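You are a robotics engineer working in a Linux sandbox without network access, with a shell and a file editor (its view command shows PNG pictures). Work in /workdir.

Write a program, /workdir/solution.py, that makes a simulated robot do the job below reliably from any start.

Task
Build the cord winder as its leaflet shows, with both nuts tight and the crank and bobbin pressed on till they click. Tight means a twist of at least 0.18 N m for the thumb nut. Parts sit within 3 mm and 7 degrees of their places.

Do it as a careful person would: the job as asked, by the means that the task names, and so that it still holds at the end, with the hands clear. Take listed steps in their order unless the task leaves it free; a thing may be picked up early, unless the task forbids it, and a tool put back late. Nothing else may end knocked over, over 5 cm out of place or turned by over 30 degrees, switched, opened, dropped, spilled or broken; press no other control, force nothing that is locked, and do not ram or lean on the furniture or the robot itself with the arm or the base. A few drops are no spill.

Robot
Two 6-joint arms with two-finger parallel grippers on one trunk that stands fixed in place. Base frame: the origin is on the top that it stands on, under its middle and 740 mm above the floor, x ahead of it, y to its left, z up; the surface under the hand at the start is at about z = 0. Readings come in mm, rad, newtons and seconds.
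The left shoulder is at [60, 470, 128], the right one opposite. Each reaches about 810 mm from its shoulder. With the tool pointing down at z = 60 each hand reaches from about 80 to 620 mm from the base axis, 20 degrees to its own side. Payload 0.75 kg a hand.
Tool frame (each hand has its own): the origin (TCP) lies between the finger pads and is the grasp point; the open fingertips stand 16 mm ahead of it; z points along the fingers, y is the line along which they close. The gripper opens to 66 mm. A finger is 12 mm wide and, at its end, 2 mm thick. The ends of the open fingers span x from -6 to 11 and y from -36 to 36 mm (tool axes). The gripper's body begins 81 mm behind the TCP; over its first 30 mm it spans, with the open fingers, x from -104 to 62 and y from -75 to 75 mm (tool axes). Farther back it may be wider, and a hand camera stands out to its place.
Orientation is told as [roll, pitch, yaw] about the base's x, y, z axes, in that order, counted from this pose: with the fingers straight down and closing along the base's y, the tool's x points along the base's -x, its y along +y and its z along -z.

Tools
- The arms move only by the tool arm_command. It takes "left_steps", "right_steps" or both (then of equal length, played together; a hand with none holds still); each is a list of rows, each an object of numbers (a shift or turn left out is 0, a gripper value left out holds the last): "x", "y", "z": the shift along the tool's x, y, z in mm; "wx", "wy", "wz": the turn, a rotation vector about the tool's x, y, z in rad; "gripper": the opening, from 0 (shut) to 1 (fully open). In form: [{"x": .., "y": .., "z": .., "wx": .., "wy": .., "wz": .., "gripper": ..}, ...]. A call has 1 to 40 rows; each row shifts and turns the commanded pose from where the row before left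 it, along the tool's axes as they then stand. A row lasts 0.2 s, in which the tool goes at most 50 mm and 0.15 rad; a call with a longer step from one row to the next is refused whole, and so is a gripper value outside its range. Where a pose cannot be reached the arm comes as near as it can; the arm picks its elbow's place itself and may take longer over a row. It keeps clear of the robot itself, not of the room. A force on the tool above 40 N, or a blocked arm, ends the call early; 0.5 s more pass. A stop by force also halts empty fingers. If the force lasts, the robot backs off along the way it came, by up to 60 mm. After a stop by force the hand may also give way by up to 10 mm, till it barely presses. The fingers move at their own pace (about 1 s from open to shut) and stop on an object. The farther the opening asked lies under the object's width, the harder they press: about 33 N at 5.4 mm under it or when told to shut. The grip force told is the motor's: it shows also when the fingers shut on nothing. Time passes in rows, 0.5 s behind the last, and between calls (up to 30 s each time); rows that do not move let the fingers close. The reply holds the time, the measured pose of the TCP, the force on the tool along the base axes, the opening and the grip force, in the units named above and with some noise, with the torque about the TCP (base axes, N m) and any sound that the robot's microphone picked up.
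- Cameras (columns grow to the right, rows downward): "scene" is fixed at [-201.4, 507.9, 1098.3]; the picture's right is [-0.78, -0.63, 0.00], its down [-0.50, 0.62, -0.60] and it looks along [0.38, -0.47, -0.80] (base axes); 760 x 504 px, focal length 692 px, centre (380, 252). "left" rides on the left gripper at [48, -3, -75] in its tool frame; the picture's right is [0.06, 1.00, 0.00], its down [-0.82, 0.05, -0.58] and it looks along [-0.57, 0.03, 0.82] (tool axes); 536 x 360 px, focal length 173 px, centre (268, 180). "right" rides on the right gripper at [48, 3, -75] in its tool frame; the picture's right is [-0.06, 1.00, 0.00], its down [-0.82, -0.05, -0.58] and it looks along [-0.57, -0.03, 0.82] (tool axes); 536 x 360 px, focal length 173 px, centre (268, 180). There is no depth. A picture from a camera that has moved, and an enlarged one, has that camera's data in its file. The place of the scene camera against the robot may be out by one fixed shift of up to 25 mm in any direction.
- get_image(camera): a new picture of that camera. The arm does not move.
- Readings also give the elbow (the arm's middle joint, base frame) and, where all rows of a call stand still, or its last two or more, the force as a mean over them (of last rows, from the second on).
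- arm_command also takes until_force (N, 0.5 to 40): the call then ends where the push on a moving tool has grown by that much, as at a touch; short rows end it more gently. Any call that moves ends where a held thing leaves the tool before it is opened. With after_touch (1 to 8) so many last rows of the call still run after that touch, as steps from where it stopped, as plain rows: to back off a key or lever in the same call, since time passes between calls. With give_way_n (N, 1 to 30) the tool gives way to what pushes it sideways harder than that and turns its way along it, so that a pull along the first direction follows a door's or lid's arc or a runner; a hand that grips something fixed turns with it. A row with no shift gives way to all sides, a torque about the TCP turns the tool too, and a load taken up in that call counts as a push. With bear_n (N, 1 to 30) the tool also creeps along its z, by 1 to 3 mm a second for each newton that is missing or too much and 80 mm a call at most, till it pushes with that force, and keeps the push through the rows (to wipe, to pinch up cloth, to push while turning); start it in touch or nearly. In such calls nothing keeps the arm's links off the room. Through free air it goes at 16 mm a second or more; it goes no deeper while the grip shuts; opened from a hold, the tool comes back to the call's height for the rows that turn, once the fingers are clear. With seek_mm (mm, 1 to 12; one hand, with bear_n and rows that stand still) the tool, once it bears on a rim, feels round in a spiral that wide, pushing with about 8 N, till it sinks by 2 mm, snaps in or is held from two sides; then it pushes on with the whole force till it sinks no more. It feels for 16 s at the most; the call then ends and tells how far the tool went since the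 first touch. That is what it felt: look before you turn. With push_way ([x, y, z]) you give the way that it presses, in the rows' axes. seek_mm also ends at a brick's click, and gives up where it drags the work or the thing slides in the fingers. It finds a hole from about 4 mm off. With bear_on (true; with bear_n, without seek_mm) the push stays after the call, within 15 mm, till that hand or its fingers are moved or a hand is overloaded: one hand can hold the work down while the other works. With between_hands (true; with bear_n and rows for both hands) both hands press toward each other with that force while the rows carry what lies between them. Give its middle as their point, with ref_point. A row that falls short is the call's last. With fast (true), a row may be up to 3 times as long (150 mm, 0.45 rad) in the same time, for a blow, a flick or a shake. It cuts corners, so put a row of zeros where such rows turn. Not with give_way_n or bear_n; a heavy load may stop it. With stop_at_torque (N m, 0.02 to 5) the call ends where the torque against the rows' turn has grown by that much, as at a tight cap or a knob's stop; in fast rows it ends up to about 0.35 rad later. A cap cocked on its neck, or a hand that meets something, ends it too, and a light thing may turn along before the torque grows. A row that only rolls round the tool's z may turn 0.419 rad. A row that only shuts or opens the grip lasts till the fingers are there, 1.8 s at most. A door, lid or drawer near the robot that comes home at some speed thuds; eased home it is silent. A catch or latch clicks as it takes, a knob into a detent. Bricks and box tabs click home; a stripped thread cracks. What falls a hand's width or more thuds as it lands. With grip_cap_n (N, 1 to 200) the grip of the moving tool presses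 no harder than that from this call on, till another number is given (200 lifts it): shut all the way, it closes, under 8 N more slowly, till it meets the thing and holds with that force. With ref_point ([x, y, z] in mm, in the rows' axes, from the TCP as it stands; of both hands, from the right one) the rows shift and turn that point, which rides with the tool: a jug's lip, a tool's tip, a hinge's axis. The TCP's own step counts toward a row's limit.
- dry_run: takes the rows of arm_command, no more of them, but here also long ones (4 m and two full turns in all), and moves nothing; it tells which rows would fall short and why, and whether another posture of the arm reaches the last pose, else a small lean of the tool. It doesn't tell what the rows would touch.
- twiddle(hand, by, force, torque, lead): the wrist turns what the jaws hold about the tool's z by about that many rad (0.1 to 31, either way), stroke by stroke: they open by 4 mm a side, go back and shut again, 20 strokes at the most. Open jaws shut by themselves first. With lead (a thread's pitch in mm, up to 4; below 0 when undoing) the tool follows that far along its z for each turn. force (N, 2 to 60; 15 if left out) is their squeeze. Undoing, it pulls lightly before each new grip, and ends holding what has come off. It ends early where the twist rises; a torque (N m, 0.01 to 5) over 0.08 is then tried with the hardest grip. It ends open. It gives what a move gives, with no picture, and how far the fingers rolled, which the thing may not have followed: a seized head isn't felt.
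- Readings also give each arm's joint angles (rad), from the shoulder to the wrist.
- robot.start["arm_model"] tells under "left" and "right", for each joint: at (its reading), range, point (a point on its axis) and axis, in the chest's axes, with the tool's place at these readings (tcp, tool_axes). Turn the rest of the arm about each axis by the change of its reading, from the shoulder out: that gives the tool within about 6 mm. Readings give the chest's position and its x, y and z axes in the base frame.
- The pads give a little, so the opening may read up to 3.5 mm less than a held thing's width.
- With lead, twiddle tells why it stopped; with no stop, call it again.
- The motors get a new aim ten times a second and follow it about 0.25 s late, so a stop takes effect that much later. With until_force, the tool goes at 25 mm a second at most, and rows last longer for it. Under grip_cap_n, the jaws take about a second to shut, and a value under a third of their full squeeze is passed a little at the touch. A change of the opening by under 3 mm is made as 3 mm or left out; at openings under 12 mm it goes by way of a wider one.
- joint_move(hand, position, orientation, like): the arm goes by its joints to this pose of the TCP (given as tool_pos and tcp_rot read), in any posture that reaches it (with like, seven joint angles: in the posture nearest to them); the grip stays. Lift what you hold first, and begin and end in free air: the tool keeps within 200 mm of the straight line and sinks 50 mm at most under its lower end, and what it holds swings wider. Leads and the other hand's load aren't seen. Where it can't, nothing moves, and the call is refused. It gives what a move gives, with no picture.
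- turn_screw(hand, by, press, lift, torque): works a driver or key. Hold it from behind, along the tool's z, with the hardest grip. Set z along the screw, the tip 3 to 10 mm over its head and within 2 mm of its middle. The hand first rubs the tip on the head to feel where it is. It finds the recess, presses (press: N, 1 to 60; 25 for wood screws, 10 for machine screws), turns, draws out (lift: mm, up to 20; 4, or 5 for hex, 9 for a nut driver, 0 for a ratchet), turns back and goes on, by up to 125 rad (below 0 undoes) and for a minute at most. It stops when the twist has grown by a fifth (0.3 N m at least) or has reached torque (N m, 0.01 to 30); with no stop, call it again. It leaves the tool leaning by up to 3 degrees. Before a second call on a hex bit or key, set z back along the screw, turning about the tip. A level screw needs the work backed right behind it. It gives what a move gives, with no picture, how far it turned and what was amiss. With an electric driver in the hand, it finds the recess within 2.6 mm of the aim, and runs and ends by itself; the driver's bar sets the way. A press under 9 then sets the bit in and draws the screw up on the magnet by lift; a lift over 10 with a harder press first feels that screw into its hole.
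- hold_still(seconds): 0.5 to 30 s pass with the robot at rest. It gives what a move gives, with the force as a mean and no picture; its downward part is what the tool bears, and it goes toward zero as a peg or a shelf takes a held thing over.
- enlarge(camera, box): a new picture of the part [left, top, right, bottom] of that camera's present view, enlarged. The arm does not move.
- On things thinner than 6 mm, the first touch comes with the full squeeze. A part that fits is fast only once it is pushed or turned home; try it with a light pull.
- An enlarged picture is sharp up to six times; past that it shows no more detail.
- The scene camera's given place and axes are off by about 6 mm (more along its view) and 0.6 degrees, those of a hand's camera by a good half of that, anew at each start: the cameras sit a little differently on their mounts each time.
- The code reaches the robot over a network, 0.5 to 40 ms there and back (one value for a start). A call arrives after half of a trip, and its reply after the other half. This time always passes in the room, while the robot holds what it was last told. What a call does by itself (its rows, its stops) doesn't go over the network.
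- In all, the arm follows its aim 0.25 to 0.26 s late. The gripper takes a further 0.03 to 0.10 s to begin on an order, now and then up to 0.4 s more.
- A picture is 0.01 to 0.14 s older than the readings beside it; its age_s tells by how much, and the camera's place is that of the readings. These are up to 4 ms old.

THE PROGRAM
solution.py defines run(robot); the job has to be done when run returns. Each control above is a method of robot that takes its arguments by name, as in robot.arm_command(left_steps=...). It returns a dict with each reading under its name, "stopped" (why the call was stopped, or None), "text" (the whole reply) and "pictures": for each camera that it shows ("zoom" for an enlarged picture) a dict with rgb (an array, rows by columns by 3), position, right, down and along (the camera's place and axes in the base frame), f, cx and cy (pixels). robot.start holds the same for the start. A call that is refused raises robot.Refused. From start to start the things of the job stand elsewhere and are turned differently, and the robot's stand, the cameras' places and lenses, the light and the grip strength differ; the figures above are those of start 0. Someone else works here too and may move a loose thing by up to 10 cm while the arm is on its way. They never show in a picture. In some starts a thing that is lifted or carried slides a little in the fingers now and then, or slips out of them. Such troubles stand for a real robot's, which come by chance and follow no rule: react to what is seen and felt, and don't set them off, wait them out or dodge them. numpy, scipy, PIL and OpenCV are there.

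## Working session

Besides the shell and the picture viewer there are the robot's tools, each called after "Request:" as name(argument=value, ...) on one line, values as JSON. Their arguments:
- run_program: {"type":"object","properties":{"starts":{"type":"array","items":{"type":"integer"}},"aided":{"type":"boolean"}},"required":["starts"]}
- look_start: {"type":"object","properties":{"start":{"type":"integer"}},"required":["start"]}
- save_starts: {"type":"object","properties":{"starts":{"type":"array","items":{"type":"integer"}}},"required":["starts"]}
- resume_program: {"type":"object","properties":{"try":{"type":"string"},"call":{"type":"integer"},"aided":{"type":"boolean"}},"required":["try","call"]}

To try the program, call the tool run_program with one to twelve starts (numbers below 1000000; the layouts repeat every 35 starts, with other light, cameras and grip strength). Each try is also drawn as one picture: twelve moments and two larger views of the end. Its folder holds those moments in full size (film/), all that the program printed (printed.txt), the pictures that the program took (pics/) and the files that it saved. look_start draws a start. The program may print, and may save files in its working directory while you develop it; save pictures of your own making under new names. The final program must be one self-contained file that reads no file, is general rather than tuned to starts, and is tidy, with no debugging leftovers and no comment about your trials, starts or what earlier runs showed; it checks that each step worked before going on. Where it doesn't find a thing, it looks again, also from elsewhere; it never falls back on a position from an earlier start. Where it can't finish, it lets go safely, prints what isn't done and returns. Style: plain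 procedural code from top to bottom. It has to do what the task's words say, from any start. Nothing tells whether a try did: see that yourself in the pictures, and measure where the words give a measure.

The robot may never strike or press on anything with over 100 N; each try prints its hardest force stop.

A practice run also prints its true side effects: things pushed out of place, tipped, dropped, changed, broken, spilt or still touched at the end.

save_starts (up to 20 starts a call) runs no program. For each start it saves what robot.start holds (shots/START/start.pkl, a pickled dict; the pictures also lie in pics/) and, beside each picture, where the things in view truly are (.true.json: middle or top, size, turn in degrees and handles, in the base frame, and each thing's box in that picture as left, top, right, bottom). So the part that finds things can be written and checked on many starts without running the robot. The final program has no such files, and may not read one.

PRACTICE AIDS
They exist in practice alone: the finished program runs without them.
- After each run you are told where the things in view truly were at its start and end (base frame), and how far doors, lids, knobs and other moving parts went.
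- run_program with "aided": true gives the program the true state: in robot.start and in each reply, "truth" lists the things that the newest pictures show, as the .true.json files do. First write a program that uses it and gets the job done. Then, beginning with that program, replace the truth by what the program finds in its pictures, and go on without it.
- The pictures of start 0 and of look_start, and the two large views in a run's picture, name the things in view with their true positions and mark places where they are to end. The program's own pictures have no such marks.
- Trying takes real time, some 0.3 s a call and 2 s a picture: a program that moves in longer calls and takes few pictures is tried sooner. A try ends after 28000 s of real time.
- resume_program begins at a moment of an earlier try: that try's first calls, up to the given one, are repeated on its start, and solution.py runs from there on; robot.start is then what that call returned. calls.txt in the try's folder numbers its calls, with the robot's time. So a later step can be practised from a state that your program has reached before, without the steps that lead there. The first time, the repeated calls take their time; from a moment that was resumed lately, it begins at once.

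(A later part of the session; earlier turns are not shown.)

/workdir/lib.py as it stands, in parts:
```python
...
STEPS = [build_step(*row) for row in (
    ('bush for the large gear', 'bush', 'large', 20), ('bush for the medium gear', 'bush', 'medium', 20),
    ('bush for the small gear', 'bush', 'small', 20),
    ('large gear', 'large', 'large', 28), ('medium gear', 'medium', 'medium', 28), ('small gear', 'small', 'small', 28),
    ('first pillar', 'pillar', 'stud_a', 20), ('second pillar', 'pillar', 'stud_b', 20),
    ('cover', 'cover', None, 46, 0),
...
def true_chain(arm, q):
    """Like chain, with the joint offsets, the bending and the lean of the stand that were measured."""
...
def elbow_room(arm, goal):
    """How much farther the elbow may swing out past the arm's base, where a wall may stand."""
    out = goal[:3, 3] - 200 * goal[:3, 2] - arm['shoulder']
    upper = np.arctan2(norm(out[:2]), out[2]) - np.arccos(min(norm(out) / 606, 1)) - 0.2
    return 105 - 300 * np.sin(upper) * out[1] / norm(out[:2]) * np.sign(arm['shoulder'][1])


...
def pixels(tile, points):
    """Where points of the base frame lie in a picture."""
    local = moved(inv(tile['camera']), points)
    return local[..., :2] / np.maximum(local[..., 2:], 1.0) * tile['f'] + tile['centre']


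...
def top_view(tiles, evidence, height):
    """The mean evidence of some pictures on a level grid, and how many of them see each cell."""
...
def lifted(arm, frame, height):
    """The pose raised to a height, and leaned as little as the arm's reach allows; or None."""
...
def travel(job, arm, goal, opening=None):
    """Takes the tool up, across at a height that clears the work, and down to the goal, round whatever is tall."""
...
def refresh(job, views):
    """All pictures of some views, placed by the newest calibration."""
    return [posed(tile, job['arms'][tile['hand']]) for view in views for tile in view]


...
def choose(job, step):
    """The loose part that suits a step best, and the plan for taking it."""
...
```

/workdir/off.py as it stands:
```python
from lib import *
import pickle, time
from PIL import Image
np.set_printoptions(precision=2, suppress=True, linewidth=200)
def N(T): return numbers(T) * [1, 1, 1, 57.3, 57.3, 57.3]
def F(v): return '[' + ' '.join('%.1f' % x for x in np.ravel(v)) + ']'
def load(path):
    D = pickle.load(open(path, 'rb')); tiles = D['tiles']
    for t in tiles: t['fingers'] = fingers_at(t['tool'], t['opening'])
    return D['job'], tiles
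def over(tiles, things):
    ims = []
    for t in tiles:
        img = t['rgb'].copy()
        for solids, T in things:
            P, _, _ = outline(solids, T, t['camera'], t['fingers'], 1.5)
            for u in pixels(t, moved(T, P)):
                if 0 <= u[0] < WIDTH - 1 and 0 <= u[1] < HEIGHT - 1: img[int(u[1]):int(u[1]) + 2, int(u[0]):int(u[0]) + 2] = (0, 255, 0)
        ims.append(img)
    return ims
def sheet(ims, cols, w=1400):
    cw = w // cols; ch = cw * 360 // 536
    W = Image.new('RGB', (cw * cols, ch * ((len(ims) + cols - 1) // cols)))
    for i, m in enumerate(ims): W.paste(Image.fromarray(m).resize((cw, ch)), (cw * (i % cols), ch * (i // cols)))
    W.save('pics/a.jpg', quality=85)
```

Request:
run_program(starts=[0,1,5,6,7,8])

```text
start 0: the program ran to its end; ended at 1910 s after 1404 calls; force stops 0; side effects: none; picture: runs/033_start0/film.png
truly, at the start (base frame, mm): winder base middle [280.0, -74.0, 33.0], turned 93.0 degrees; white bush middle [134.0, 32.0, 4.0], turned -100.0 degrees; white bush middle [150.0, -107.0, 4.0], turned 159.0 degrees; white bush middle [335.0, -364.0, 4.0], turned -30.0 degrees; large gear middle [198.0, 198.0, 27.0], turned -130.0 degrees; medium gear middle [342.0, 271.0, 9.0], turned 164.0 degrees; small gear middle [332.0, 191.0, 28.0], turned 51.0 degrees; black pillar middle [446.0, -364.0, 13.0], turned -141.0 degrees; black pillar middle [201.0, -243.0, 13.0], turned -113.0 degrees; gear cover middle [425.0, -172.0, 15.0], turned -93.0 degrees; cord spool middle [199.0, -341.0, 25.0], turned -92.0 degrees; cord guide middle [96.0, 53.0, 28.0], turned -73.0 degrees; thumb nut middle [300.0, -289.0, 7.0], turned 122.0 degrees; thumb nut middle [387.0, -358.0, 7.0], turned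 58.0 degrees; crank middle [459.0, 212.0, 10.0], turned 66.0 degrees; empty bobbin middle [111.0, -230.0, 15.0], turned -95.0 degrees
truly, at the end (base frame, mm): winder base middle [277.0, -73.0, 33.0], turned 93.0 degrees; white bush middle [277.0, -79.0, 24.0], turned 77.0 degrees; large gear middle [280.0, -136.0, 55.0], turned 121.0 degrees; medium gear middle [277.0, -78.0, 37.0], turned 68.0 degrees; small gear middle [275.0, -42.0, 56.0], turned -50.0 degrees; black pillar middle [283.0, -190.0, 33.0], turned 53.0 degrees; gear cover middle [278.0, -95.0, 49.0], turned 92.0 degrees; cord spool middle [238.0, 36.0, 45.0], turned -33.0 degrees; cord guide middle [310.0, 39.0, 48.0], turned -88.0 degrees; thumb nut middle [273.0, -1.0, 58.0], turned 110.0 degrees; thumb nut middle [282.0, -191.0, 58.0], turned 174.0 degrees; crank middle [279.0, -117.0, 88.0], turned 93.0 degrees; empty bobbin middle [275.0, -42.0, 70.0], turned -3.0 degrees; pink peg bar middle [286.0, 374.0, 13.0], turned -92.0 degrees; pink peg bar middle [236.0, 378.0, 13.0], turned -87.0 degrees; yellow peg bar middle [336.0, 378.0, 13.0], turned 91.0 degrees
cover: the cover catches on its way down
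cord spool: the right arm was stopped in row 8 (right hand): the held thing left the tool; the commanded pose is now the measured one
The cord winder is built.

start 1: the program ran to its end; ended at 2027 s after 1489 calls; force stops 0; side effects: none; picture: runs/033_start1/film.png
truly, at the start (base frame, mm): winder base middle [278.0, -64.0, 33.0], turned -91.0 degrees; white bush middle [325.0, -339.0, 4.0], turned 144.0 degrees; white bush middle [146.0, -36.0, 4.0], turned -32.0 degrees; white bush middle [465.0, -349.0, 4.0], turned -167.0 degrees; large gear middle [93.0, 212.0, 27.0], turned 128.0 degrees; medium gear middle [241.0, 259.0, 9.0], turned -44.0 degrees; small gear middle [98.0, 82.0, 28.0], turned 174.0 degrees; black pillar middle [118.0, -212.0, 13.0], turned -91.0 degrees; black pillar middle [182.0, 13.0, 13.0], turned -135.0 degrees; gear cover middle [411.0, -46.0, 15.0], turned -98.0 degrees; cord spool middle [144.0, -132.0, 25.0], turned -59.0 degrees; cord guide middle [288.0, 122.0, 28.0], turned 149.0 degrees; thumb nut middle [214.0, -311.0, 7.0], turned -128.0 degrees; thumb nut middle [405.0, -194.0, 7.0], turned -55.0 degrees; crank middle [372.0, 197.0, 10.0], turned 121.0 degrees; empty bobbin middle [276.0, -258.0, 15.0], turned -8.0 degrees
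truly, at the end (base frame, mm): winder base middle [262.0, -80.0, 33.0], turned -90.0 degrees; large gear middle [261.0, -17.0, 55.0], turned -88.0 degrees; medium gear middle [262.0, -74.0, 37.0], turned -115.0 degrees; small gear middle [262.0, -111.0, 56.0], turned -130.0 degrees; black pillar middle [262.0, -151.0, 33.0], turned 175.0 degrees; black pillar middle [261.0, 38.0, 33.0], turned 107.0 degrees; gear cover middle [261.0, -57.0, 49.0], turned -90.0 degrees; cord spool middle [297.0, -189.0, 45.0], turned -151.0 degrees; cord guide middle [225.0, -190.0, 48.0], turned -89.0 degrees; thumb nut middle [261.0, 38.0, 58.0], turned 180.0 degrees; thumb nut middle [262.0, -152.0, 58.0], turned 0.0 degrees; crank middle [261.0, -35.0, 88.0], turned -90.0 degrees; empty bobbin middle [262.0, -111.0, 70.0], turned -97.0 degrees; pink peg bar middle [286.0, 374.0, 13.0], turned -92.0 degrees; pink peg bar middle [236.0, 378.0, 13.0], turned -87.0 degrees; yellow peg bar middle [336.0, 378.0, 13.0], turned 91.0 degrees
second thumb nut: the second thumb nut does not sit in its place
second thumb nut: no second thumb nut is found where a hand can get at it
The cord winder is built.

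start 5: the program ran to its end; ended at 2498 s after 1817 calls; force stops 0; side effects: none; picture: runs/033_start5/film.png
truly, at the start (base frame, mm): winder base middle [341.0, -52.0, 33.0], turned -89.0 degrees; white bush middle [522.0, -429.0, 4.0], turned -178.0 degrees; white bush middle [125.0, -229.0, 4.0], turned 34.0 degrees; white bush middle [455.0, -295.0, 4.0], turned -169.0 degrees; large gear middle [191.0, 114.0, 27.0], turned 138.0 degrees; medium gear middle [532.0, 216.0, 9.0], turned 30.0 degrees; small gear middle [308.0, 222.0, 28.0], turned -43.0 degrees; black pillar middle [238.0, -311.0, 13.0], turned 4.0 degrees; black pillar middle [426.0, -367.0, 13.0], turned -146.0 degrees; gear cover middle [452.0, -27.0, 15.0], turned -90.0 degrees; cord spool middle [298.0, -274.0, 25.0], turned -94.0 degrees; cord guide middle [161.0, -68.0, 28.0], turned -166.0 degrees; thumb nut middle [144.0, -278.0, 7.0], turned 31.0 degrees; thumb nut middle [218.0, -65.0, 7.0], turned 149.0 degrees; crank middle [409.0, 234.0, 10.0], turned 68.0 degrees; empty bobbin middle [378.0, -264.0, 15.0], turned -50.0 degrees
truly, at the end (base frame, mm): winder base middle [339.0, -52.0, 33.0], turned -88.0 degrees; large gear middle [337.0, 11.0, 55.0], turned 47.0 degrees; medium gear middle [339.0, -47.0, 37.0], turned -62.0 degrees; small gear middle [340.0, -83.0, 56.0], turned -159.0 degrees; black pillar middle [341.0, -124.0, 33.0], turned -83.0 degrees; black pillar middle [335.0, 66.0, 33.0], turned -72.0 degrees; gear cover middle [338.0, -28.0, 49.0], turned -88.0 degrees; cord spool middle [298.0, -274.0, 25.0], turned -94.0 degrees; cord guide middle [161.0, -68.0, 28.0], turned -166.0 degrees; thumb nut middle [144.0, -278.0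, 7.0], turned 31.0 degrees; thumb nut middle [335.0, 66.0, 58.0], turned 66.0 degrees; crank middle [409.0, 234.0, 10.0], turned 68.0 degrees; empty bobbin middle [378.0, -264.0, 15.0], turned -50.0 degrees; pink peg bar middle [286.0, 378.0, 13.0], turned -87.0 degrees; teal peg bar middle [236.0, 374.0, 13.0], turned -89.0 degrees; pink peg bar middle [336.0, 374.0, 13.0], turned -92.0 degrees
second thumb nut: no second thumb nut is found where a hand can get at it
second thumb nut: no second thumb nut is found where a hand can get at it
second thumb nut: no second thumb nut is found where a hand can get at it
second thumb nut: no second thumb nut is found where a hand can get at it
second thumb nut: no second thumb nut is found where a hand can get at it
second thumb nut: no second thumb nut is found where a hand can get at it
Not done: second thumb nut, bobbin, crank, cord guide, cord spool

start 6: the program ran to its end; ended at 2366 s after 1710 calls; force stops 0; side effects: none; picture: runs/033_start6/film.png
truly, at the start (base frame, mm): winder base middle [295.0, -61.0, 33.0], turned -90.0 degrees; white bush middle [257.0, -350.0, 4.0], turned 0.0 degrees; white bush middle [410.0, -280.0, 4.0], turned -166.0 degrees; white bush middle [145.0, -234.0, 4.0], turned -131.0 degrees; large gear middle [97.0, 182.0, 27.0], turned -138.0 degrees; medium gear middle [427.0, 141.0, 9.0], turned 3.0 degrees; small gear middle [300.0, 245.0, 28.0], turned 64.0 degrees; black pillar middle [538.0, -367.0, 13.0], turned 40.0 degrees; black pillar middle [210.0, -299.0, 13.0], turned 135.0 degrees; gear cover middle [426.0, -36.0, 15.0], turned -87.0 degrees; cord spool middle [155.0, -160.0, 25.0], turned -124.0 degrees; cord guide middle [387.0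, 203.0, 28.0], turned -9.0 degrees; thumb nut middle [423.0, -238.0, 7.0], turned -3.0 degrees; thumb nut middle [151.0, -303.0, 7.0], turned 131.0 degrees; crank middle [469.0, 235.0, 10.0], turned -11.0 degrees; empty bobbin middle [114.0, -78.0, 15.0], turned -154.0 degrees
truly, at the end (base frame, mm): winder base middle [291.0, -69.0, 33.0], turned -91.0 degrees; white bush middle [291.0, -100.0, 24.0], turned 163.0 degrees; large gear middle [292.0, -6.0, 55.0], turned -74.0 degrees; medium gear middle [291.0, -64.0, 37.0], turned -40.0 degrees; small gear middle [291.0, -100.0, 56.0], turned 165.0 degrees; black pillar middle [292.0, 49.0, 33.0], turned 67.0 degrees; black pillar middle [290.0, -141.0, 33.0], turned 44.0 degrees; gear cover middle [292.0, -46.0, 49.0], turned -91.0 degrees; cord spool middle [324.0, -179.0, 45.0], turned 145.0 degrees; cord guide middle [252.0, -179.0, 48.0], turned -90.0 degrees; thumb nut middle [290.0, -141.0, 58.0], turned 52.0 degrees; thumb nut middle [292.0, 49.0, 58.0], turned -130.0 degrees; crank middle [291.0, -24.0, 88.0], turned -91.0 degrees; empty bobbin middle [291.0, -100.0, 70.0], turned 117.0 degrees; pink peg bar middle [286.0, 374.0, 13.0], turned -92.0 degrees; pink peg bar middle [236.0, 378.0, 13.0], turned -87.0 degrees
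bush for the medium gear: the bush is not between the fingers
crank: the crank does not go onto its pin
The cord winder is built.

start 7: the program ran to its end; ended at 1723 s after 1289 calls; force stops 0; side effects: none; picture: runs/033_start7/film.png
truly, at the start (base frame, mm): winder base middle [267.0, -66.0, 33.0], turned -96.0 degrees; white bush middle [117.0, -179.0, 4.0], turned -39.0 degrees; white bush middle [402.0, -285.0, 4.0], turned -39.0 degrees; white bush middle [324.0, -267.0, 4.0], turned 168.0 degrees; large gear middle [134.0, 187.0, 27.0], turned -52.0 degrees; medium gear middle [412.0, 56.0, 9.0], turned 28.0 degrees; small gear middle [352.0, 177.0, 28.0], turned 123.0 degrees; black pillar middle [152.0, -95.0, 13.0], turned -83.0 degrees; black pillar middle [316.0, -379.0, 13.0], turned 120.0 degrees; gear cover middle [405.0, -113.0, 15.0], turned -86.0 degrees; cord spool middle [113.0, -304.0, 25.0], turned 17.0 degrees; cord guide middle [409.0, 167.0, 28.0], turned 88.0 degrees; thumb nut middle [178.0, -256.0, 7.0], turned 173.0 degrees; thumb nut middle [224.0, -448.0, 7.0], turned 9.0 degrees; crank middle [290.0, 263.0, 10.0], turned 44.0 degrees; empty bobbin middle [368.0, -348.0, 15.0], turned 92.0 degrees
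truly, at the end (base frame, mm): winder base middle [265.0, -65.0, 33.0], turned -96.0 degrees; large gear middle [272.0, -2.0, 55.0], turned -66.0 degrees; medium gear middle [266.0, -60.0, 37.0], turned -69.0 degrees; small gear middle [261.0, -95.0, 56.0], turned 115.0 degrees; black pillar middle [257.0, -136.0, 33.0], turned -163.0 degrees; black pillar middle [278.0, 53.0, 33.0], turned -155.0 degrees; gear cover middle [267.0, -41.0, 49.0], turned -97.0 degrees; cord spool middle [287.0, -177.0, 45.0], turned 86.0 degrees; cord guide middle [215.0, -169.0, 48.0], turned -97.0 degrees; thumb nut middle [257.0, -136.0, 58.0], turned 68.0 degrees; thumb nut middle [278.0, 53.0, 58.0], turned 21.0 degrees; crank middle [270.0, -20.0, 88.0], turned -96.0 degrees; empty bobbin middle [261.0, -95.0, 70.0], turned 27.0 degrees; pink peg bar middle [286.0, 374.0, 13.0], turned -92.0 degrees; yellow peg bar middle [336.0, 378.0, 13.0], turned 91.0 degrees; teal peg bar middle [386.0, 374.0, 13.0], turned -87.0 degrees
The cord winder is built.

start 8: the program ran to its end; ended at 1318 s after 1010 calls; force stops 0; side effects: none; picture: runs/033_start8/film.png
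truly, at the start (base frame, mm): winder base middle [308.0, -103.0, 33.0], turned -90.0 degrees; white bush middle [186.0, -32.0, 4.0], turned 141.0 degrees; white bush middle [458.0, -267.0, 4.0], turned 146.0 degrees; white bush middle [126.0, -87.0, 4.0], turned -136.0 degrees; large gear middle [87.0, 106.0, 27.0], turned 140.0 degrees; medium gear middle [388.0, 248.0, 9.0], turned 122.0 degrees; small gear middle [368.0, 78.0, 28.0], turned 23.0 degrees; black pillar middle [174.0, -143.0, 13.0], turned 156.0 degrees; black pillar middle [141.0, -283.0, 13.0], turned -9.0 degrees; gear cover middle [437.0, -105.0, 15.0], turned -86.0 degrees; cord spool middle [341.0, -329.0, 25.0], turned 141.0 degrees; cord guide middle [184.0, 58.0, 28.0], turned -175.0 degrees; thumb nut middle [114.0, -346.0, 7.0], turned 32.0 degrees; thumb nut middle [203.0, -340.0, 7.0], turned 106.0 degrees; crank middle [205.0, 158.0, 10.0], turned 118.0 degrees; empty bobbin middle [321.0, -430.0, 15.0], turned 117.0 degrees
truly, at the end (base frame, mm): winder base middle [339.0, -49.0, 33.0], turned -103.0 degrees; large gear middle [354.0, 13.0, 55.0], turned -164.0 degrees; medium gear middle [340.0, -44.0, 37.0], turned -51.0 degrees; small gear middle [332.0, -79.0, 56.0], turned 78.0 degrees; black pillar middle [322.0, -118.0, 33.0], turned 52.0 degrees; black pillar middle [366.0, 66.0, 33.0], turned 156.0 degrees; gear cover middle [344.0, -26.0, 49.0], turned -104.0 degrees; cord spool middle [341.0, -329.0, 25.0], turned 141.0 degrees; cord guide middle [184.0, 58.0, 28.0], turned -175.0 degrees; thumb nut middle [114.0, -346.0, 7.0], turned 32.0 degrees; thumb nut middle [366.0, 66.0, 58.0], turned 52.0 degrees; crank middle [205.0, 158.0, 10.0], turned 118.0 degrees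; empty bobbin middle [321.0, -430.0, 15.0], turned 117.0 degrees; pink peg bar middle [286.0, 374.0, 13.0], turned -92.0 degrees; yellow peg bar middle [336.0, 378.0, 13.0], turned 91.0 degrees; teal peg bar middle [386.0, 374.0, 13.0], turned -87.0 degrees
first thumb nut: the fingers have lost the nut
first thumb nut: the fingers have lost the nut
first thumb nut: the fingers have lost the nut
first thumb nut: the fingers have lost the nut
first thumb nut: the left arm was stopped in row 1 (left hand): the held thing left the tool; the commanded pose is now the measured one
first thumb nut: the fingers have lost the nut
Not done: first thumb nut, second thumb nut, bobbin, crank, cord guide, cord spool
```

```bash
cd /workdir && python3 digest.py 033 | cut -c1-1300
```

```text
== runs/033_start0
cal [0.4 0.2 0.2 0.4 0.6 0.3 0.8 0.6 0.3 0.2 0.5 0.3] mounts 0.84 0.87
 b:R b:R b:R largea:L29 medgea:L20 smagea:L11 firpil:Rx2 secpil:R cov:R(slid -0 1 2 0 -0 -0) [599/834 lower the cover catches on its way down]  firthu:R(0.28)x2 secthu:R(0.31) bob:R(18.2) cra:L>(slid 1 -0 2 -1 -0 -0)R26>(slid -2 1 -4 8 -8 -4)R(slid -0 -0 0 -1 0 4)(19.3) corgui:L11 corspo:R11 [1231/1661 drive the right arm was stopped in row 8 (right hand): the held thing left the tool; ] R43>R11 |  x0 1395/1896
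== runs/033_start1
cal [0.5 0.2 0.2 0.3 0.8 0.3 0.8 0.3 0.2 0.2 0.3 0.2] mounts 0.85 0.85
 b:R b:R b:R11 largea:L medgea:L11 smagea:R firpil:L secpil:R cov:R11 firthu:R>L(0.32) secthu:R(0.30) [870/1169 finish the second thumb nut does not sit in its place]  [1042/1394 choose no second thumb nut is found where a hand can get at it] (0.32)x2 bob:R(16.9) cra:L43>R(pin0.41)(22.0) corgui:L11>R corspo:R |  x0 1480/2011
== runs/033_start5
cal [0.6 0.6 0.7 0.5 0.3 0.9 1.1 0.7 0.4 1.0 0.6 0.3] mounts 0.86 0.86
 b:R11x2 b:Rx2 b:R largea:L?L11(pin0.00) medgea:L20 smagea:L>R firpil:R20x2 secpil:R cov:R20(slid 0 1 4 0 -0 -0)x2 firthu:L(0.28) |  [943/1274 choose no second thumb nut is found where a hand can get at it]  [1116/1513 choose no second thumb nut is found where a hand can get at it]  [1289/1752 choose no second thumb nut is found where a hand can get at it]  [1462/1986 choose no second thumb nut is found where a hand can get at it]  [1635/2224 choose no second thumb nut is found where a hand can get at it]  [1808/2464 choose no second thumb nut is found where a hand can get at it]  x0 1808/2464
== runs/033_start6
cal [0.3 0.4 0.3 0.3 0.7 0.4 0.7 0.3 0.4 0.2 0.3 0.2] mounts 0.86 0.85
 b:R b:R [182/242 grip the bush is not between the fingers] R b:R largea:Lx2 medgea:L20 smagea:L20x2 firpil:R20?R11(slid 0 1 2 0 -0 0)x2 secpil:L43>?L>?R cov:R11 firthu:R11>L(0.27) secthu:R(0.29) bob:R(20.3) cra:L17>(slid -0 1 -1 -7 2 1)R26>R(pin0.13)(pin0.11)(pin0.12)(pin0.08)(pin0.14)(pin0.11)(pin0.13)(pin0.11) [1410/1932 enter the crank does not go onto its pin] R(23.7)x10 corgui:L>R corspo:R |  x0 1701/2350
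== runs/033_start7
cal [0.6 0.4 0.2 0.6 0.5 0.3 0.2 0.3 0.3 0.2 0.5 0.5] mounts 0.86 0.85
 b:R b:R b:R largea:L medgea:L11 smagea:L20(slid -0 -0 0 0 0 7)x2 firpil:R11 secpil:R cov:R firthu:R11>L(slid -1 -0 -4 -0 1 -0)(0.27) secthu:R>?R(0.29) bob:R(23.1) cra:L26>L34>L(pin0.00)(23.8) corgui:L>R corspo:R20x2 |  x0 1280/1706
== runs/033_start8
cal [0.5 0.4 0.8 0.7 1.5 0.7 0.3 0.4 0.2 0.4 0.3 0.3] mounts 0.85 0.86
 b:R b:Rx2 b:R11 largea:L11 medgea:L29 smagea:L>R firpil:R11 secpil:R cov:R | R {622/854 the right upper arm leant on something, up to 23 N}  [764/1012 screw_on the fingers have lost the nut]  [813/1075 screw_on the fingers have lost the nut]  [861/1132 screw_on the fingers have lost the nut]  [912/1194 screw_on the fingers have lost the nut]  [954/1244 drive the left arm was stopped in row 1 (left hand): the held thing left the tool; ]  [1000/1300 screw_on the fingers have lost the nut]  x1 1000/1300
```

```bash
cd /workdir && sed -n '/DONE cover/,$p' runs/033_start8/log.txt | cut -c1-330 | head -48; grep -n "arm_command" runs/033_start8/calls.txt | sed -n 1,2p | cut -c1-200; ls runs/033_start8/film
```

```text
621/848 DONE cover cpu 68
621/848 checkpoint 621
621/848 choose first thumb nut [207.8 -341.2 6.5] score 1.55 right lean -0 direct 1s
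622/854    >> arm_command the right upper arm leant on something, up to 23 N
624/855  find ('[0.7 1.0 -0.9]', 'sup 0.66 score 1.56')
629/864   poise miss 0.82 calls 1
631/866   dip left -0.3 calls 2 force [-1.8 -2.2 0.8] off [0.5 0.3 
632/867   shut to 24.3 force 33.1
634/871    >> arm_command the right upper arm leant on something, up to 10 N
636/872   load sup 0.70 d [0.1 0.2 0.1 0.2 -0.1 0.1] held [-0.7 0.0 19.5] open 24.3
637/878    >> arm_command the right upper arm leant on something, up to 16 N
642/879   base True 0.82/0.43 d [0.0 0.5 -0.1]
644/880   load sup 0.72 d [0.0 0.0 -0.1 -0.1 -0.1 -0.1] held [-0.7 -0.0 19.6] open 24.3
646/882   pin sup 0.56 d [-0.2 0.4 0.0 -0.0 0.0 -0.0]
650/886   load sup 0.72 d [0.0 -0.0 0.0 0.1 -0.0 -0.0] held [-0.7 -0.0 19.6] open 24.3
653/894   poise miss 0.50 calls 3
656/897   dip left -0.1 calls 3 force [-4.0 -6.6 2.5] off [0.3 1.0
658/898   load sup 0.72 d [0.0 0.1 0.0 0.2 -0.1 -0.0] held [-0.8 -0.0 19.6] open 24.3
658/898   entered nut right off [0.2 1.0] tilt 0.2
667/910   shut to 24.3 force 32.9
675/922   shut to 24.6 force 32.6
683/932   shut to 24.6 force 32.9
691/944   shut to 24.3 force 33.1
701/957   shut to 24.3 force 32.9
725/978   shut to 24.3 force 32.3
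749/1000   shut to 24.6 force 33.0
764/1012   shut to 0.0 force 25.5
764/1012 !! screw_on the fingers have lost the nut
764/1012 checkpoint 764
780/1036   seek [308.4 -105.5 -88.1]
786/1043   base True 0.84/0.48 d [-1.4 -0.5 -0.1]
788/1044  on_pin [0.3 0.3 -0.6 0.1 0.0 1.0] sup 0.65 d [0.1 -0.1 -8.0 0.1 -0.2 -1.4]
795/1058   poise miss 1.03 calls 3
798/1060   dip left 0.3 calls 3 force [-0.8 1.7 2.3] off [-0.0 -0.4
799/1061   shut to 24.3 force 32.8
806/1068   shut to 24.6 force 32.6
810/1072    >> arm_command stopped in row 1 (left hand): the held thing left the tool; the commanded pose is now the measured one | left [293.6, 20.5, 68.0] [0.037, 0.033, -0.009] open 0.0
813/1075   shut to 0.0 force 25.4
813/1075 !! screw_on the fingers have lost the nut
813/1075 checkpoint 813
828/1096   seek [314.3 -90.6 -90.7]
834/1102   base True 0.84/0.45 d [0.5 -0.2 -0.1]
836/1104  on_pin [0.2 0.2 -0.5 -0.3 0.3 1.1] sup 0.64 d [-0.4 0.1 -6.6 -0.2 0.1 3.7]
842/1114   poise miss 0.08 calls 2
843/1115   dip left 0.2 calls 1 force [-4.4 7.5 -0.2] off [0.2 -0.1 
844/1116   shut to 24.6 force 32.7
851/1122   shut to 24.3 force 33.0
858/1127    >> arm_command stopped in row 1 (left hand): the held thing left the tool; the commanded pose is now the measured one | left [313.5, 40.4, 71.1] [0.007, 0.049, -0.861] open 0.0
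1:1 3.6 s arm_command
2:2 9.2 s arm_command
00_0s.png
01_40s.png
02_83s.png
03_125s.png
04_211s.png
05_299s.png
06_474s.png
07_660s.png
08_861s.png
09_1007s.png
10_1176s.png
11_1318s.png
```

View /workdir/runs/033_start8/film.png

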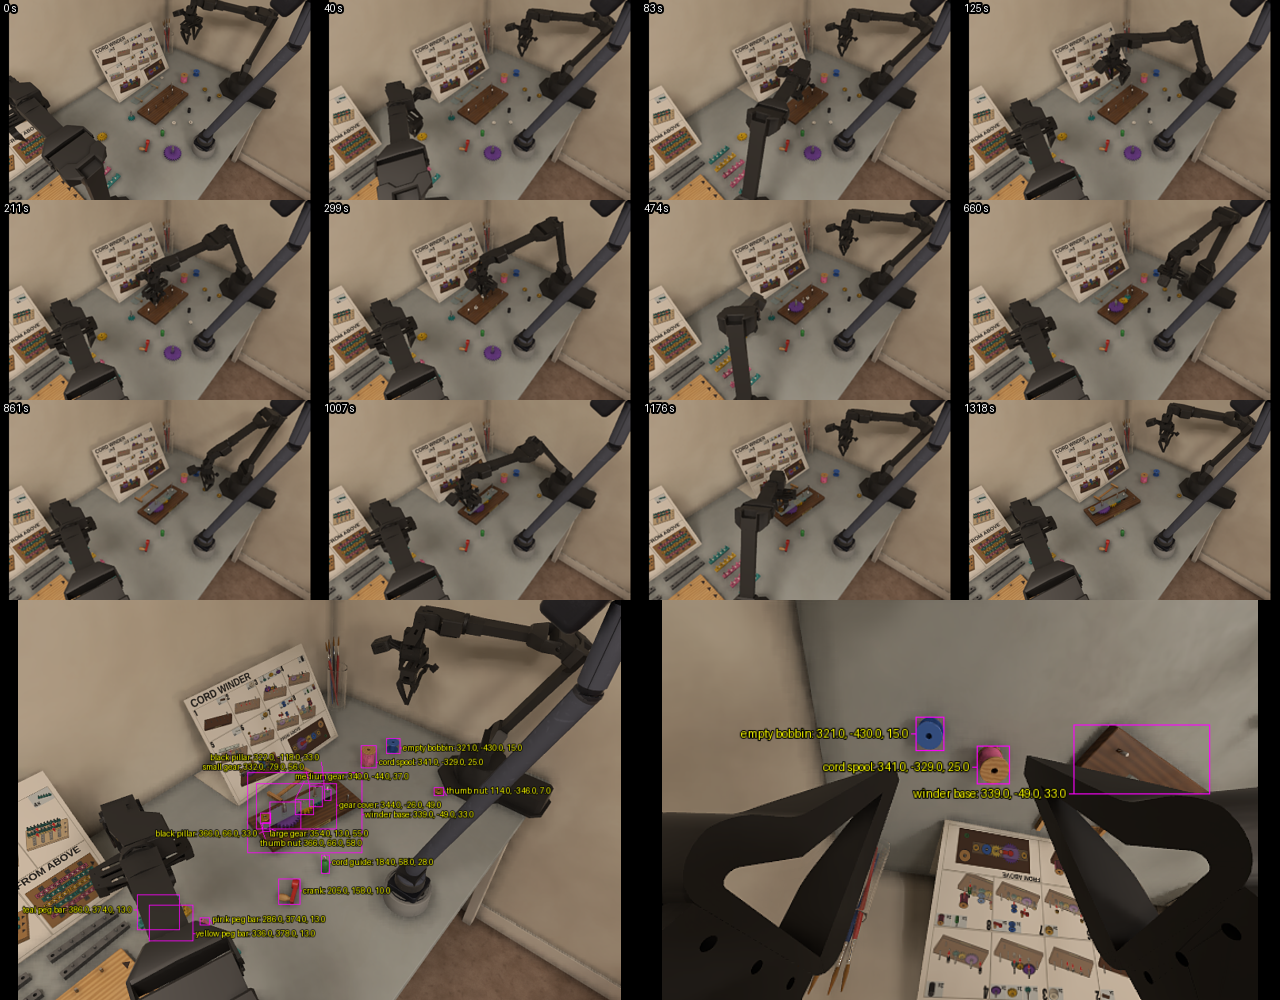

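```bash
cd /workdir && cat >> off.py <<'EOF'
def stock(path):
    D = pickle.load(open(path, 'rb')); job = D['job']; views = D['views']
    refresh(job, views); return job, views
def topimg(tiles, h=0):
    im = np.dstack([top_view(tiles, lambda t: t['rgb'][..., c], h)[0] for c in range(3)])
    return np.uint8(np.clip(im, 0, 255))
def upimg(im): return np.ascontiguousarray(im.swapaxes(0, 1)[::-1, ::-1])
EOF
cat > t28.py <<'EOF'
from off import *
import glob
ims=[]
for s in 0,1,5,6,7,8:
    job,views=stock(sorted(glob.glob('runs/033_start%d/stock_*'%s),key=lambda p:int(p.split('_')[-1][:-4]))[0])
    im=topimg([t for v in views for t in v]); e=(job['room']<=0)&(job['room']>-4); im[e]=(255,0,0)
    for y in(-600,-470): im[int((y+660)/3),::3]=(0,0,255)
    ims.append(upimg(im))
Image.fromarray(np.vstack([np.hstack(ims[:3]),np.hstack(ims[3:])])).resize((1400,605)).save('pics/a.jpg',quality=90)
EOF
python3 t28.py; grep -n -i "leant" runs/0*/log.txt | cut -c1-150
```

```text
runs/033_start8/log.txt:183:622/854    >> arm_command the right upper arm leant on something, up to 23 N
runs/033_start8/log.txt:188:634/871    >> arm_command the right upper arm leant on something, up to 10 N
runs/033_start8/log.txt:190:637/878    >> arm_command the right upper arm leant on something, up to 16 N
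```

View /workdir/pics/a.jpg

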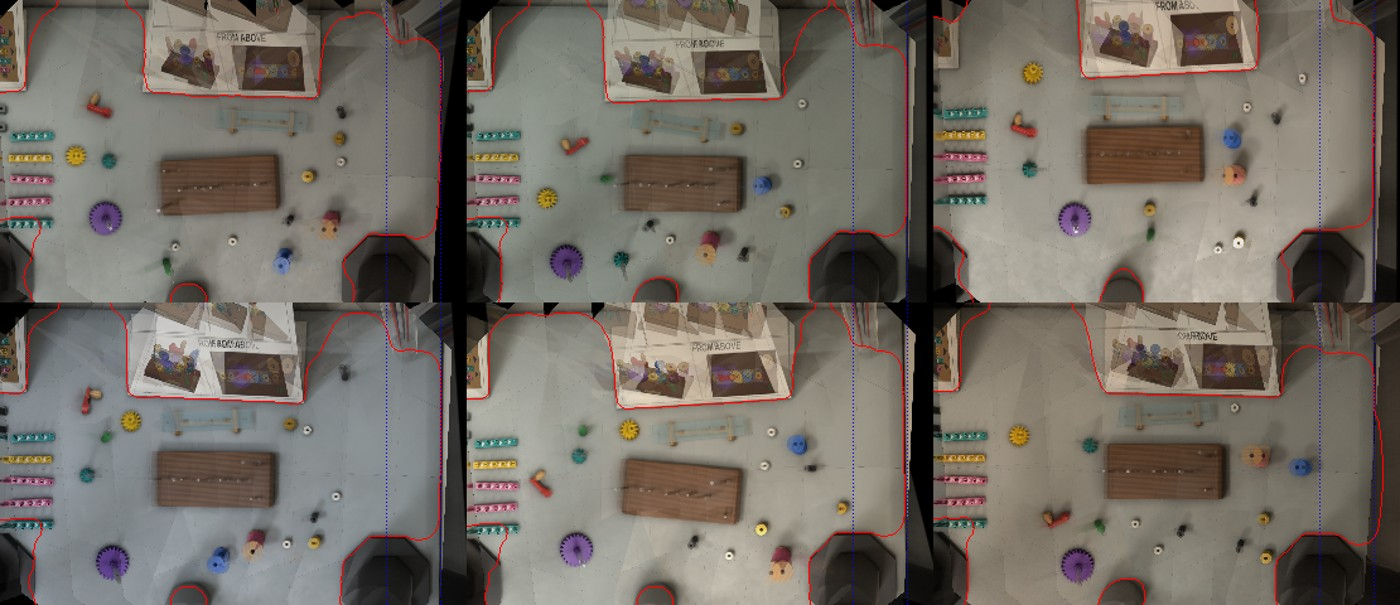

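```bash
cd /workdir && cat > t29.py <<'EOF'
from off import *
import lib
job=pickle.load(open('runs/033_start8/ck_621.pkl','rb'))['job']; arm=job['arms']['right']
part,(a,tool,d)=choose(job,STEPS[9])
def fol(arm,path,*a):
    for q in path[::3].tolist()+[path[-1]]:
        q=np.array(q); T=true_chain(arm,q)[0]; print(F(T[:3,3]),'%.0f'%elbow_room(arm,T),'q',F(q*57.3))
lib.follow=fol
travel(job,arm,lifted(arm,tool,job['top']+26))
print(arm['points'],arm['at'])
job,views=stock('runs/033_start8/stock_131.pkl'); ims=[t['rgb'] for t in views[0][:2]]
def grid(t):
    im=t['rgb'].copy()
    for y in (-580,-600,-620,-640):
        for u in pixels(t,[(x,y,0) for x in range(0,700,6)]):
            if 0<=u[0]<535 and 0<=u[1]<359: im[int(u[1]):int(u[1])+2,int(u[0]):int(u[0])+2]=(255,0,0) if y==-600 else (0,0,255)
    return im
ims=[]
import glob
for s in 8,0,5,7:
    job,views=stock(sorted(glob.glob('runs/033_start%d/stock_*'%s),key=lambda p:int(p.split('_')[-1][:-4]))[0]); ims+=[grid(views[0][2])]
sheet(ims,4)
EOF
python3 t29.py
```

```text
[314.7 -79.9 110.3] 203 q [57.9 23.6 79.8 -1.6 77.8 -32.4]
[309.3 -93.0 121.2] 190 q [57.5 20.5 82.5 -1.6 78.4 -30.5]
[277.3 -171.4 121.2] 127 q [54.9 6.1 103.3 -1.6 73.0 -19.6]
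[245.2 -249.8 121.2] 69 q [50.9 -7.8 120.0 -1.6 71.3 -10.2]
[213.2 -328.2 121.2] 23 q [43.8 -22.4 133.5 -1.8 73.4 -3.7]
[207.8 -341.2 109.0] 21 q [42.2 -23.9 137.2 -1.9 71.4 -3.1]
[207.8 -341.2 109.0] 21 q [42.2 -23.9 137.2 -1.9 71.4 -3.1]
[[  59.8 -470.    80.1]
 [  59.8 -470.   128.1]
 [  71.5 -466.   433.7]
 [ 260.  -401.1  449. ]
 [ 354.3 -368.7  456.7]
 [ 353.  -369.4  352. ]] [ 0.33 -0.16  1.65 -0.    1.66  0.33]
```

View /workdir/pics/a.jpg

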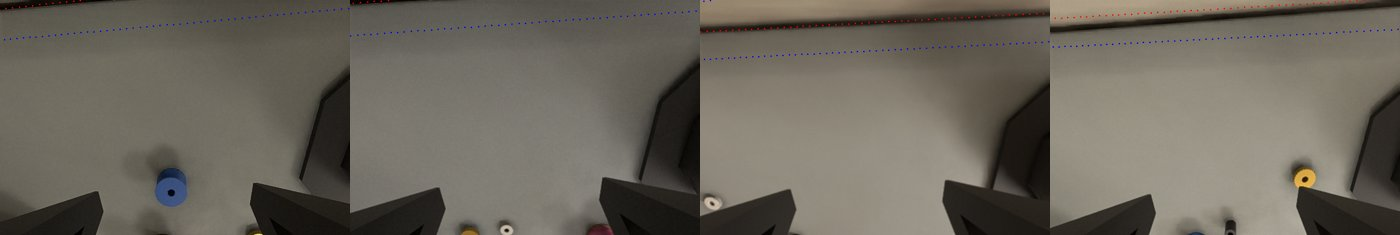

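```bash
cd /workdir && grep "stock" runs/033_start5/log.txt | cut -c1-520 | head -3; sed -n '/DONE first thumb/,$p' runs/033_start1/log.txt | cut -c1-420 | head -32; sed -n '/DONE second pillar/,/DONE cover/p' runs/033_start0/log.txt | cut -c1-200
```

```text
131/143 stock 24s crank[415.7 231.6]1.66* bobbin[382.1 -266.3]1.65 medium[540.8 212.2]1.63 cover[456.8 -29.5]1.59 large[195.7 112.1]1.59 small[313.7 219.2]1.56 nut[220.8 -66.5]1.56 guide[165.3 -69.7]1.55 spool[301.8 -276.1]1.54 pillar[429.6 -369.7]1.49 pillar[240.7 -312.0]1.35 bush[128.6 -230.5]1.32 bush[459.0 -297.9]1.32 crank[604.6 425.3]1.24* bush[526.4 -431.2]1.22 crank[342.8 66.4]1.08 crank[301.7 -169.7]0.98* bush[569.6 392.1]0.96*
893/1204 stock 20s bobbin[382.0 -265.7]1.66 crank[415.7 231.8]1.64* spool[301.7 -275.6]1.57 guide[165.3 -69.6]1.55 spool[587.9 432.5]1.28* crank[443.9 -79.1]1.13* crank[307.1 66.7]1.12* spool[369.6 65.4]1.09* crank[455.2 25.9]1.08* crank[297.2 -166.5]1.00 crank[298.9 43.3]0.98*
943/1274 stock 21s bobbin[382.0 -265.9]1.68 crank[415.9 231.9]1.65* spool[301.8 -275.8]1.57 guide[164.0 -69.4]1.50 crank[595.6 434.3]1.37* crank[307.2 66.6]1.15* crank[443.8 -79.5]1.14* crank[357.5 76.4]1.06 crank[455.1 25.5]1.05* crank[296.7 -166.7]0.99 crank[298.8 42.6]0.97*
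771/1041 DONE first thumb nut cpu 76
771/1041 checkpoint 771
771/1041 choose second thumb nut [409.1 -195.7 6.0] score 1.57 right lean -0 direct 0s
776/1058  find ('[-0.7 0.4 -1.2]', 'sup 0.65 score 1.58')
781/1067   poise miss 0.85 calls 1
783/1069   dip left -2.0 calls 2 force [-4.3 -4.0 1.4] off [0.1 -0.5 
784/1070   shut to 24.4 force 33.3
788/1076   load sup 0.71 d [-0.1 0.1 -0.0 0.2 0.4 -0.1] held [-0.2 -0.1 18.0] open 24.4
795/1090   base True 0.84/0.73 d [0.0 -0.1 0.1]
797/1091   load sup 0.71 d [0.0 -0.1 0.0 -0.2 -0.0 0.0] held [-0.2 -0.1 18.0] open 24.4
799/1092   pin sup 0.51 d [-0.1 -0.2 0.0 0.0 -0.0 -0.0]
803/1097   load sup 0.69 d [-0.0 -0.1 -0.3 0.5 -0.0 0.0] held [-0.3 -0.1 18.2] open 24.4
805/1103   poise miss 0.14 calls 2
806/1104   dip left 8.1 calls 1 force [0.0 0.0 2.3] off [1.1 0.4 
811/1111   load sup 0.70 d [-0.0 0.0 0.2 -0.5 -0.0 -0.0] held [-0.3 -0.1 18.0] open 24.4
813/1112   pin sup 0.50 d [-0.2 -0.1 0.0 0.0 -0.0 -0.0]
817/1117   load sup 0.70 d [0.0 -0.0 -0.2 0.6 -0.0 0.0] held [-0.3 -0.1 18.2] open 24.4
819/1122   poise miss 0.23 calls 2
823/1126   dip left -0.2 calls 4 force [-3.3 -7.2 3.7] off [-0.5 -0.1
825/1127   load sup 0.69 d [-0.0 0.0 -0.1 0.9 -0.0 0.0] held [-0.2 -0.1 18.3] open 24.4
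825/1127   entered nut right off [-0.5 -0.1] tilt 0.3
832/1137   shut to 23.2 force 33.3
839/1144   shut to 23.2 force 32.8
847/1151   shut to 23.6 force 32.7
855/1159   shut to 22.8 force 32.8
859/1162   screwed 0.3033333333333334 |[279.9 -134.6 69.1]| 25 27 26 29 6 12 35 33 46 43 |[280.1 -134.7 68.7]| 4 25 22 23 26 |[282.3 -134.3 68.3]| 30 36 46 45
868/1168   base False 0.24/0.21 0.26/0.25 0.23/0.21 0.22/0.27 0.25/0.23 d [0.0 -0.0 0.0]
870/1169  on_pin None sup 0.19 d [-0.4 0.1 0.9 0.1 0.2 1.2]
870/1169 !! finish the second thumb nut does not sit in its place
870/1169 checkpoint 870
884/1183   seek [268.6 -62.1 -89.1]
890/1193   base True 0.73/0.22 0.19/0.36 0.65/0.27 0.71/0.24 0.21/0.26 d [0.6 -1.8 0.1]
532/745 DONE second pillar cpu 62
532/745 checkpoint 532
532/745 choose cover [423.3 -174.0 14.8] score 1.64 right lean -0 direct 0s
538/758  find ('[-0.9 1.1 -0.2]', 'sup 0.76 score 1.66')
546/771   poise miss 0.51 calls 2
548/772   dip left -0.0 calls 2 force [-4.4 -4.5 2.8] off [0.4 0.2 
549/774   shut to 38.8 force 32.8
555/779   load sup 0.71 d [-0.3 0.9 1.6 0.3 -0.3 -0.1] held [2.5 -0.3 10.4] open 38.8
562/791   base True 0.83/0.65 d [-0.4 -1.0 0.1]
566/792   load sup 0.78 d [0.0 -0.1 0.2 -0.1 -0.1 0.0] held [2.5 -0.3 10.2] open 38.8
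570/794   pin sup 0.68 d [0.1 -0.2 0.0 -0.1 -0.0 0.1]
576/799   load sup 0.78 d [-0.0 -0.0 0.0 -0.0 -0.0 -0.0] held [2.5 -0.3 10.2] open 38.8
581/813   poise miss 0.46 calls 5
586/818   dip left -0.1 calls 5 force [-1.5 -1.3 0.9] off [-0.0 0.6 
590/819   load sup 0.72 d [-0.0 0.0 0.0 -0.0 0.0 0.0] held [2.5 -0.3 10.2] open 38.8
590/819   entered cover right off [-0.1 1.0 -0.0 0.3] tilt 0.9
599/834 !! lower the cover catches on its way down
599/834 checkpoint 599
614/850   seek [277.7 -74.2 92.7]
620/856   base True 0.84/0.73 d [-0.8 -0.4 0.0]
624/857  on_pin [0.9 -0.6 2.7 0.5 1.7 0.1] sup 0.54 d [0.8 1.0 -7.2 1.6 0.1 -0.3]
632/868   poise miss 1.32 calls 2
634/870   dip left 0.2 calls 2 force [0.4 0.2 3.0] off [-1.5 0.8
635/871   shut to 38.8 force 33.0
636/873   lowered to 0.7 calls 1 force [2.8 3.2 2.0]
644/879  on_pin [1.0 0.1 0.2 -0.1 0.1 -0.3] sup 0.79 d [-0.1 1.0 0.2 -0.1 -0.1 -0.3]
644/879 DONE cover cpu 67
```

```bash
cd /workdir && grep -h "screwed" runs/033_*/log.txt runs/030_start3/log.txt | sed -E 's/screwed ([0-9.]{4})[0-9]*/\1/; s/\|\[([-0-9. ]+)\]\|/|/g' | cut -c1-400; grep -h "screwed" runs/033_start{0,7}/log.txt | grep -o "\[[-0-9. ]*\]" | tr '\n' ' '; echo; sed -n '/^890/,/DONE/p' runs/033_start1/log.txt | grep -v "stock\|load\|shut" | cut -c1-200
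```

```text
799/1065   0.28 6 -1 6 2 | 6 -1 7 0 4 | 5 0 6 12 8 | 1 7 0 1 1 | 4 6 4 9 4 | 6 6 9 5 5 8 5 5 1 8 -2 7 7 3 5 -1 4 -3 | -2 0 8 4 10 6 10 5 13 0 5 0 2 -1 0 4 -3 5 0 2 -2 | 9 10 9 7 14 17 17 27 0 19 33 36
964/1245   0.31 5 8 4 | 3 0 -1 5 1 | 1 5 -1 2 4 | 5 0 3 8 3 | 4 6 3 3 3 5 1 4 0 0 5 0 | -1 4 -1 5 5 0 6 3 3 4 8 3 6 4 4 3 4 3 2 4 3 | 4 -4 2 2 -1 4 6 3 8 4 2 4 1 -2 3 2 5 3 6 4 5 | 7 7 7 9 13 10 8 11 7 12 40 21 23 31 | 20 33
760/1033   0.31 4 0 8 | 2 2 11 6 5 | 0 5 2 6 7 | 0 2 4 1 1 | 1 4 4 4 3 | 0 -1 6 2 5 7 4 5 3 3 5 4 | 6 5 2 7 4 3 11 9 8 5 2 8 9 6 2 7 10 21 23 18 23 | 4 3 6 2 9 16 17 15 19 | 4 6 1 3 12 11 10 14 11 0 | 21 20 33 34 -3 37 27
859/1162   0.30 | 25 27 26 29 6 12 35 33 46 43 | 4 25 22 23 26 | 30 36 46 45
1181/1569   0.31 | 1 2 2 5 5 | 1 4 4 2 -1 | 7 4 1 2 2 | 1 -1 5 -1 3 2 0 -1 1 -1 0 -4 | -1 3 5 -1 0 0 3 1 0 1 6 5 5 -2 1 0 -2 -1 -1 2 -1 | 2 2 3 0 4 2 3 0 5 2 0 4 5 0 1 0 2 -6 4 4 5 | 2 -2 -1 -1 0 -1 15 11 20 33 23 23 | 30 38
832/1147   0.28 -1 2 3 3 1 | 7 4 6 6 6 | 1 1 5 -1 4 | 7 5 1 2 1 | 1 8 6 4 7 | -2 5 1 3 1 3 10 3 5 7 0 1 3 5 3 | 6 3 1 3 6 1 8 6 5 9 1 2 3 8 4 2 3 4 2 0 1 | 5 23 22 17 19 2 23 29 33 31
938/1277   0.27 1 -1 2 | 3 5 5 5 7 | 4 6 3 2 6 | 3 4 1 4 5 | 3 5 5 2 3 | 1 7 2 4 7 5 6 2 5 4 3 2 2 3 4 | -3 0 0 -1 3 4 3 4 7 5 6 3 3 3 -1 4 4 0 0 0 5 | 7 -5 0 2 0 1 9 7 7 24 35 31 23 | 16 21 28
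1107/1477   0.29 | 1 8 4 1 1 | 6 7 4 3 4 | 4 2 8 6 4 | 3 7 4 4 4 | 5 6 8 4 5 5 3 -2 1 -1 1 1 5 5 2 | 4 5 4 5 0 7 -2 -3 2 5 3 6 4 5 1 2 4 6 1 -2 3 | 6 4 5 0 5 5 8 1 8 7 5 4 9 2 8 6 8 1 4 8 16 16 20 | 26 -2 32 20 25 25 | 26 33 34
768/1017   0.27 4 6 -2 | 5 6 4 6 4 | 3 4 7 3 -3 | 4 1 3 4 1 | 0 0 2 7 -1 9 3 3 3 | 6 5 0 -2 -3 2 2 3 6 3 5 1 2 3 4 4 3 -1 2 0 4 | 4 4 4 1 -3 4 -1 3 2 5 2 5 7 2 3 2 3 0 2 2 2 | 2 3 3 1 -1 7 6 15 15 21 29 | 32 33
930/1208   0.29 | 6 3 -1 -3 4 | 3 -1 7 5 3 | 3 7 7 -1 5 | -1 5 6 0 0 | 2 -3 3 -4 11 3 3 6 4 1 1 -3 | 1 0 0 -1 -2 1 5 -2 4 6 4 4 4 0 0 6 3 7 -4 0 -2 | 6 -3 -3 4 2 3 3 6 7 4 3 5 5 5 3 5 6 3 2 -3 14 10 | 14 21 25 35 3 30 31
849/1108   0.31 0 0 5 | 2 3 5 0 3 | 2 1 5 2 3 | 6 0 -2 4 1 | 2 1 5 2 1 3 4 | 3 4 1 1 4 3 2 -2 0 3 1 5 6 3 6 3 1 4 2 3 2 | 6 0 4 3 2 2 0 3 9 4 7 3 1 6 5 2 1 0 2 4 2 | 4 1 4 3 -1 7 9 23 32 34 32 | 35 14
1015/1303   0.28 | 1 -4 -2 8 2 | -2 1 8 8 0 | -5 2 3 2 2 | 5 -7 3 2 -2 | 5 7 0 -2 -3 0 2 -1 2 4 -3 -2 3 0 2 | -2 1 0 7 7 10 -3 6 6 -2 -2 -2 2 1 -4 0 -3 1 0 5 -4 | -3 1 -2 7 2 3 8 6 0 -3 1 4 1 2 0 0 -1 4 1 3 13 11 | 23 33 32 13 4 20 25
[282.9 -192.0 74.2] [282.7 -192.3 73.1] [282.5 -192.5 71.9] [282.7 -192.7 71.2] [282.7 -192.5 70.6] [282.7 -192.7 70.4] [283.2 -192.6 70.4] [272.6 -2.3 71.7] [272.4 -3.3 71.8] [272.8 -2.5 70.0] [271.8 -2.4 69.9] [271.7 -2.7 69.1] [271.8 -2.9 68.4] [272.3 -2.9 67.8] [273.0 -4.1 68.1] [278.3 55.7 75.6] [278.1 55.0 74.8] [278.5 55.4 74.2] [277.8 55.3 73.6] [278.0 55.4 73.0] [277.6 55.5 73.0] [278.1 55.5 72.5] [278.1 55.4 72.2] [261.8 -132.9 73.9] [261.8 -132.2 73.3] [262.2 -133.0 72.7] [262.5 -132.9 72.4] [262.2 -132.6 72.2] [261.4 -132.7 71.9] [261.7 -132.8 71.4] [261.3 -133.1 71.5] 
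890/1193   base True 0.73/0.22 0.19/0.36 0.65/0.27 0.71/0.24 0.21/0.26 d [0.6 -1.8 0.1]
892/1194  on_pin None sup 0.19 d [-0.2 -0.6 0.5 1.3 0.2 -0.3]
1042/1394 !! choose no second thumb nut is found where a hand can get at it
1042/1394 checkpoint 1042
1057/1438   seek [267.3 -80.3 -89.1]
1063/1448   base True 0.84/0.70 d [-0.2 -0.1 0.1]
1065/1450  on_pin [0.2 0.1 4.2 0.0 0.6 -0.2] sup 0.67 d [0.1 -0.1 -3.6 0.6 0.0 0.4]
1070/1458   poise miss 1.14 calls 1
1071/1458   dip left 0.5 calls 1 force [-2.2 -3.3 1.3] off [0.1 -0.9 
1181/1569   screwed 0.31666666666666665 |[267.8 -152.7 75.2]| 1 2 2 5 5 |[267.6 -152.6 73.8]| 1 4 4 2 -1 |[268.0 -152.3 73.0]| 7 4 1 2 2 |[267.4 -152.3 72.5]| 1 -1 5 -1 3 2 0 -1 1 -1 0 -4 |[267.0 -152
1190/1576   base True 0.84/0.62 d [0.5 -1.4 -0.7]
1192/1577  on_pin [-0.3 -0.3 -1.1 -0.1 -0.1 -1.2] sup 0.68 d [-0.3 0.3 -1.1 -0.1 0.1 -1.2]
1192/1577 DONE second thumb nut cpu 160
```

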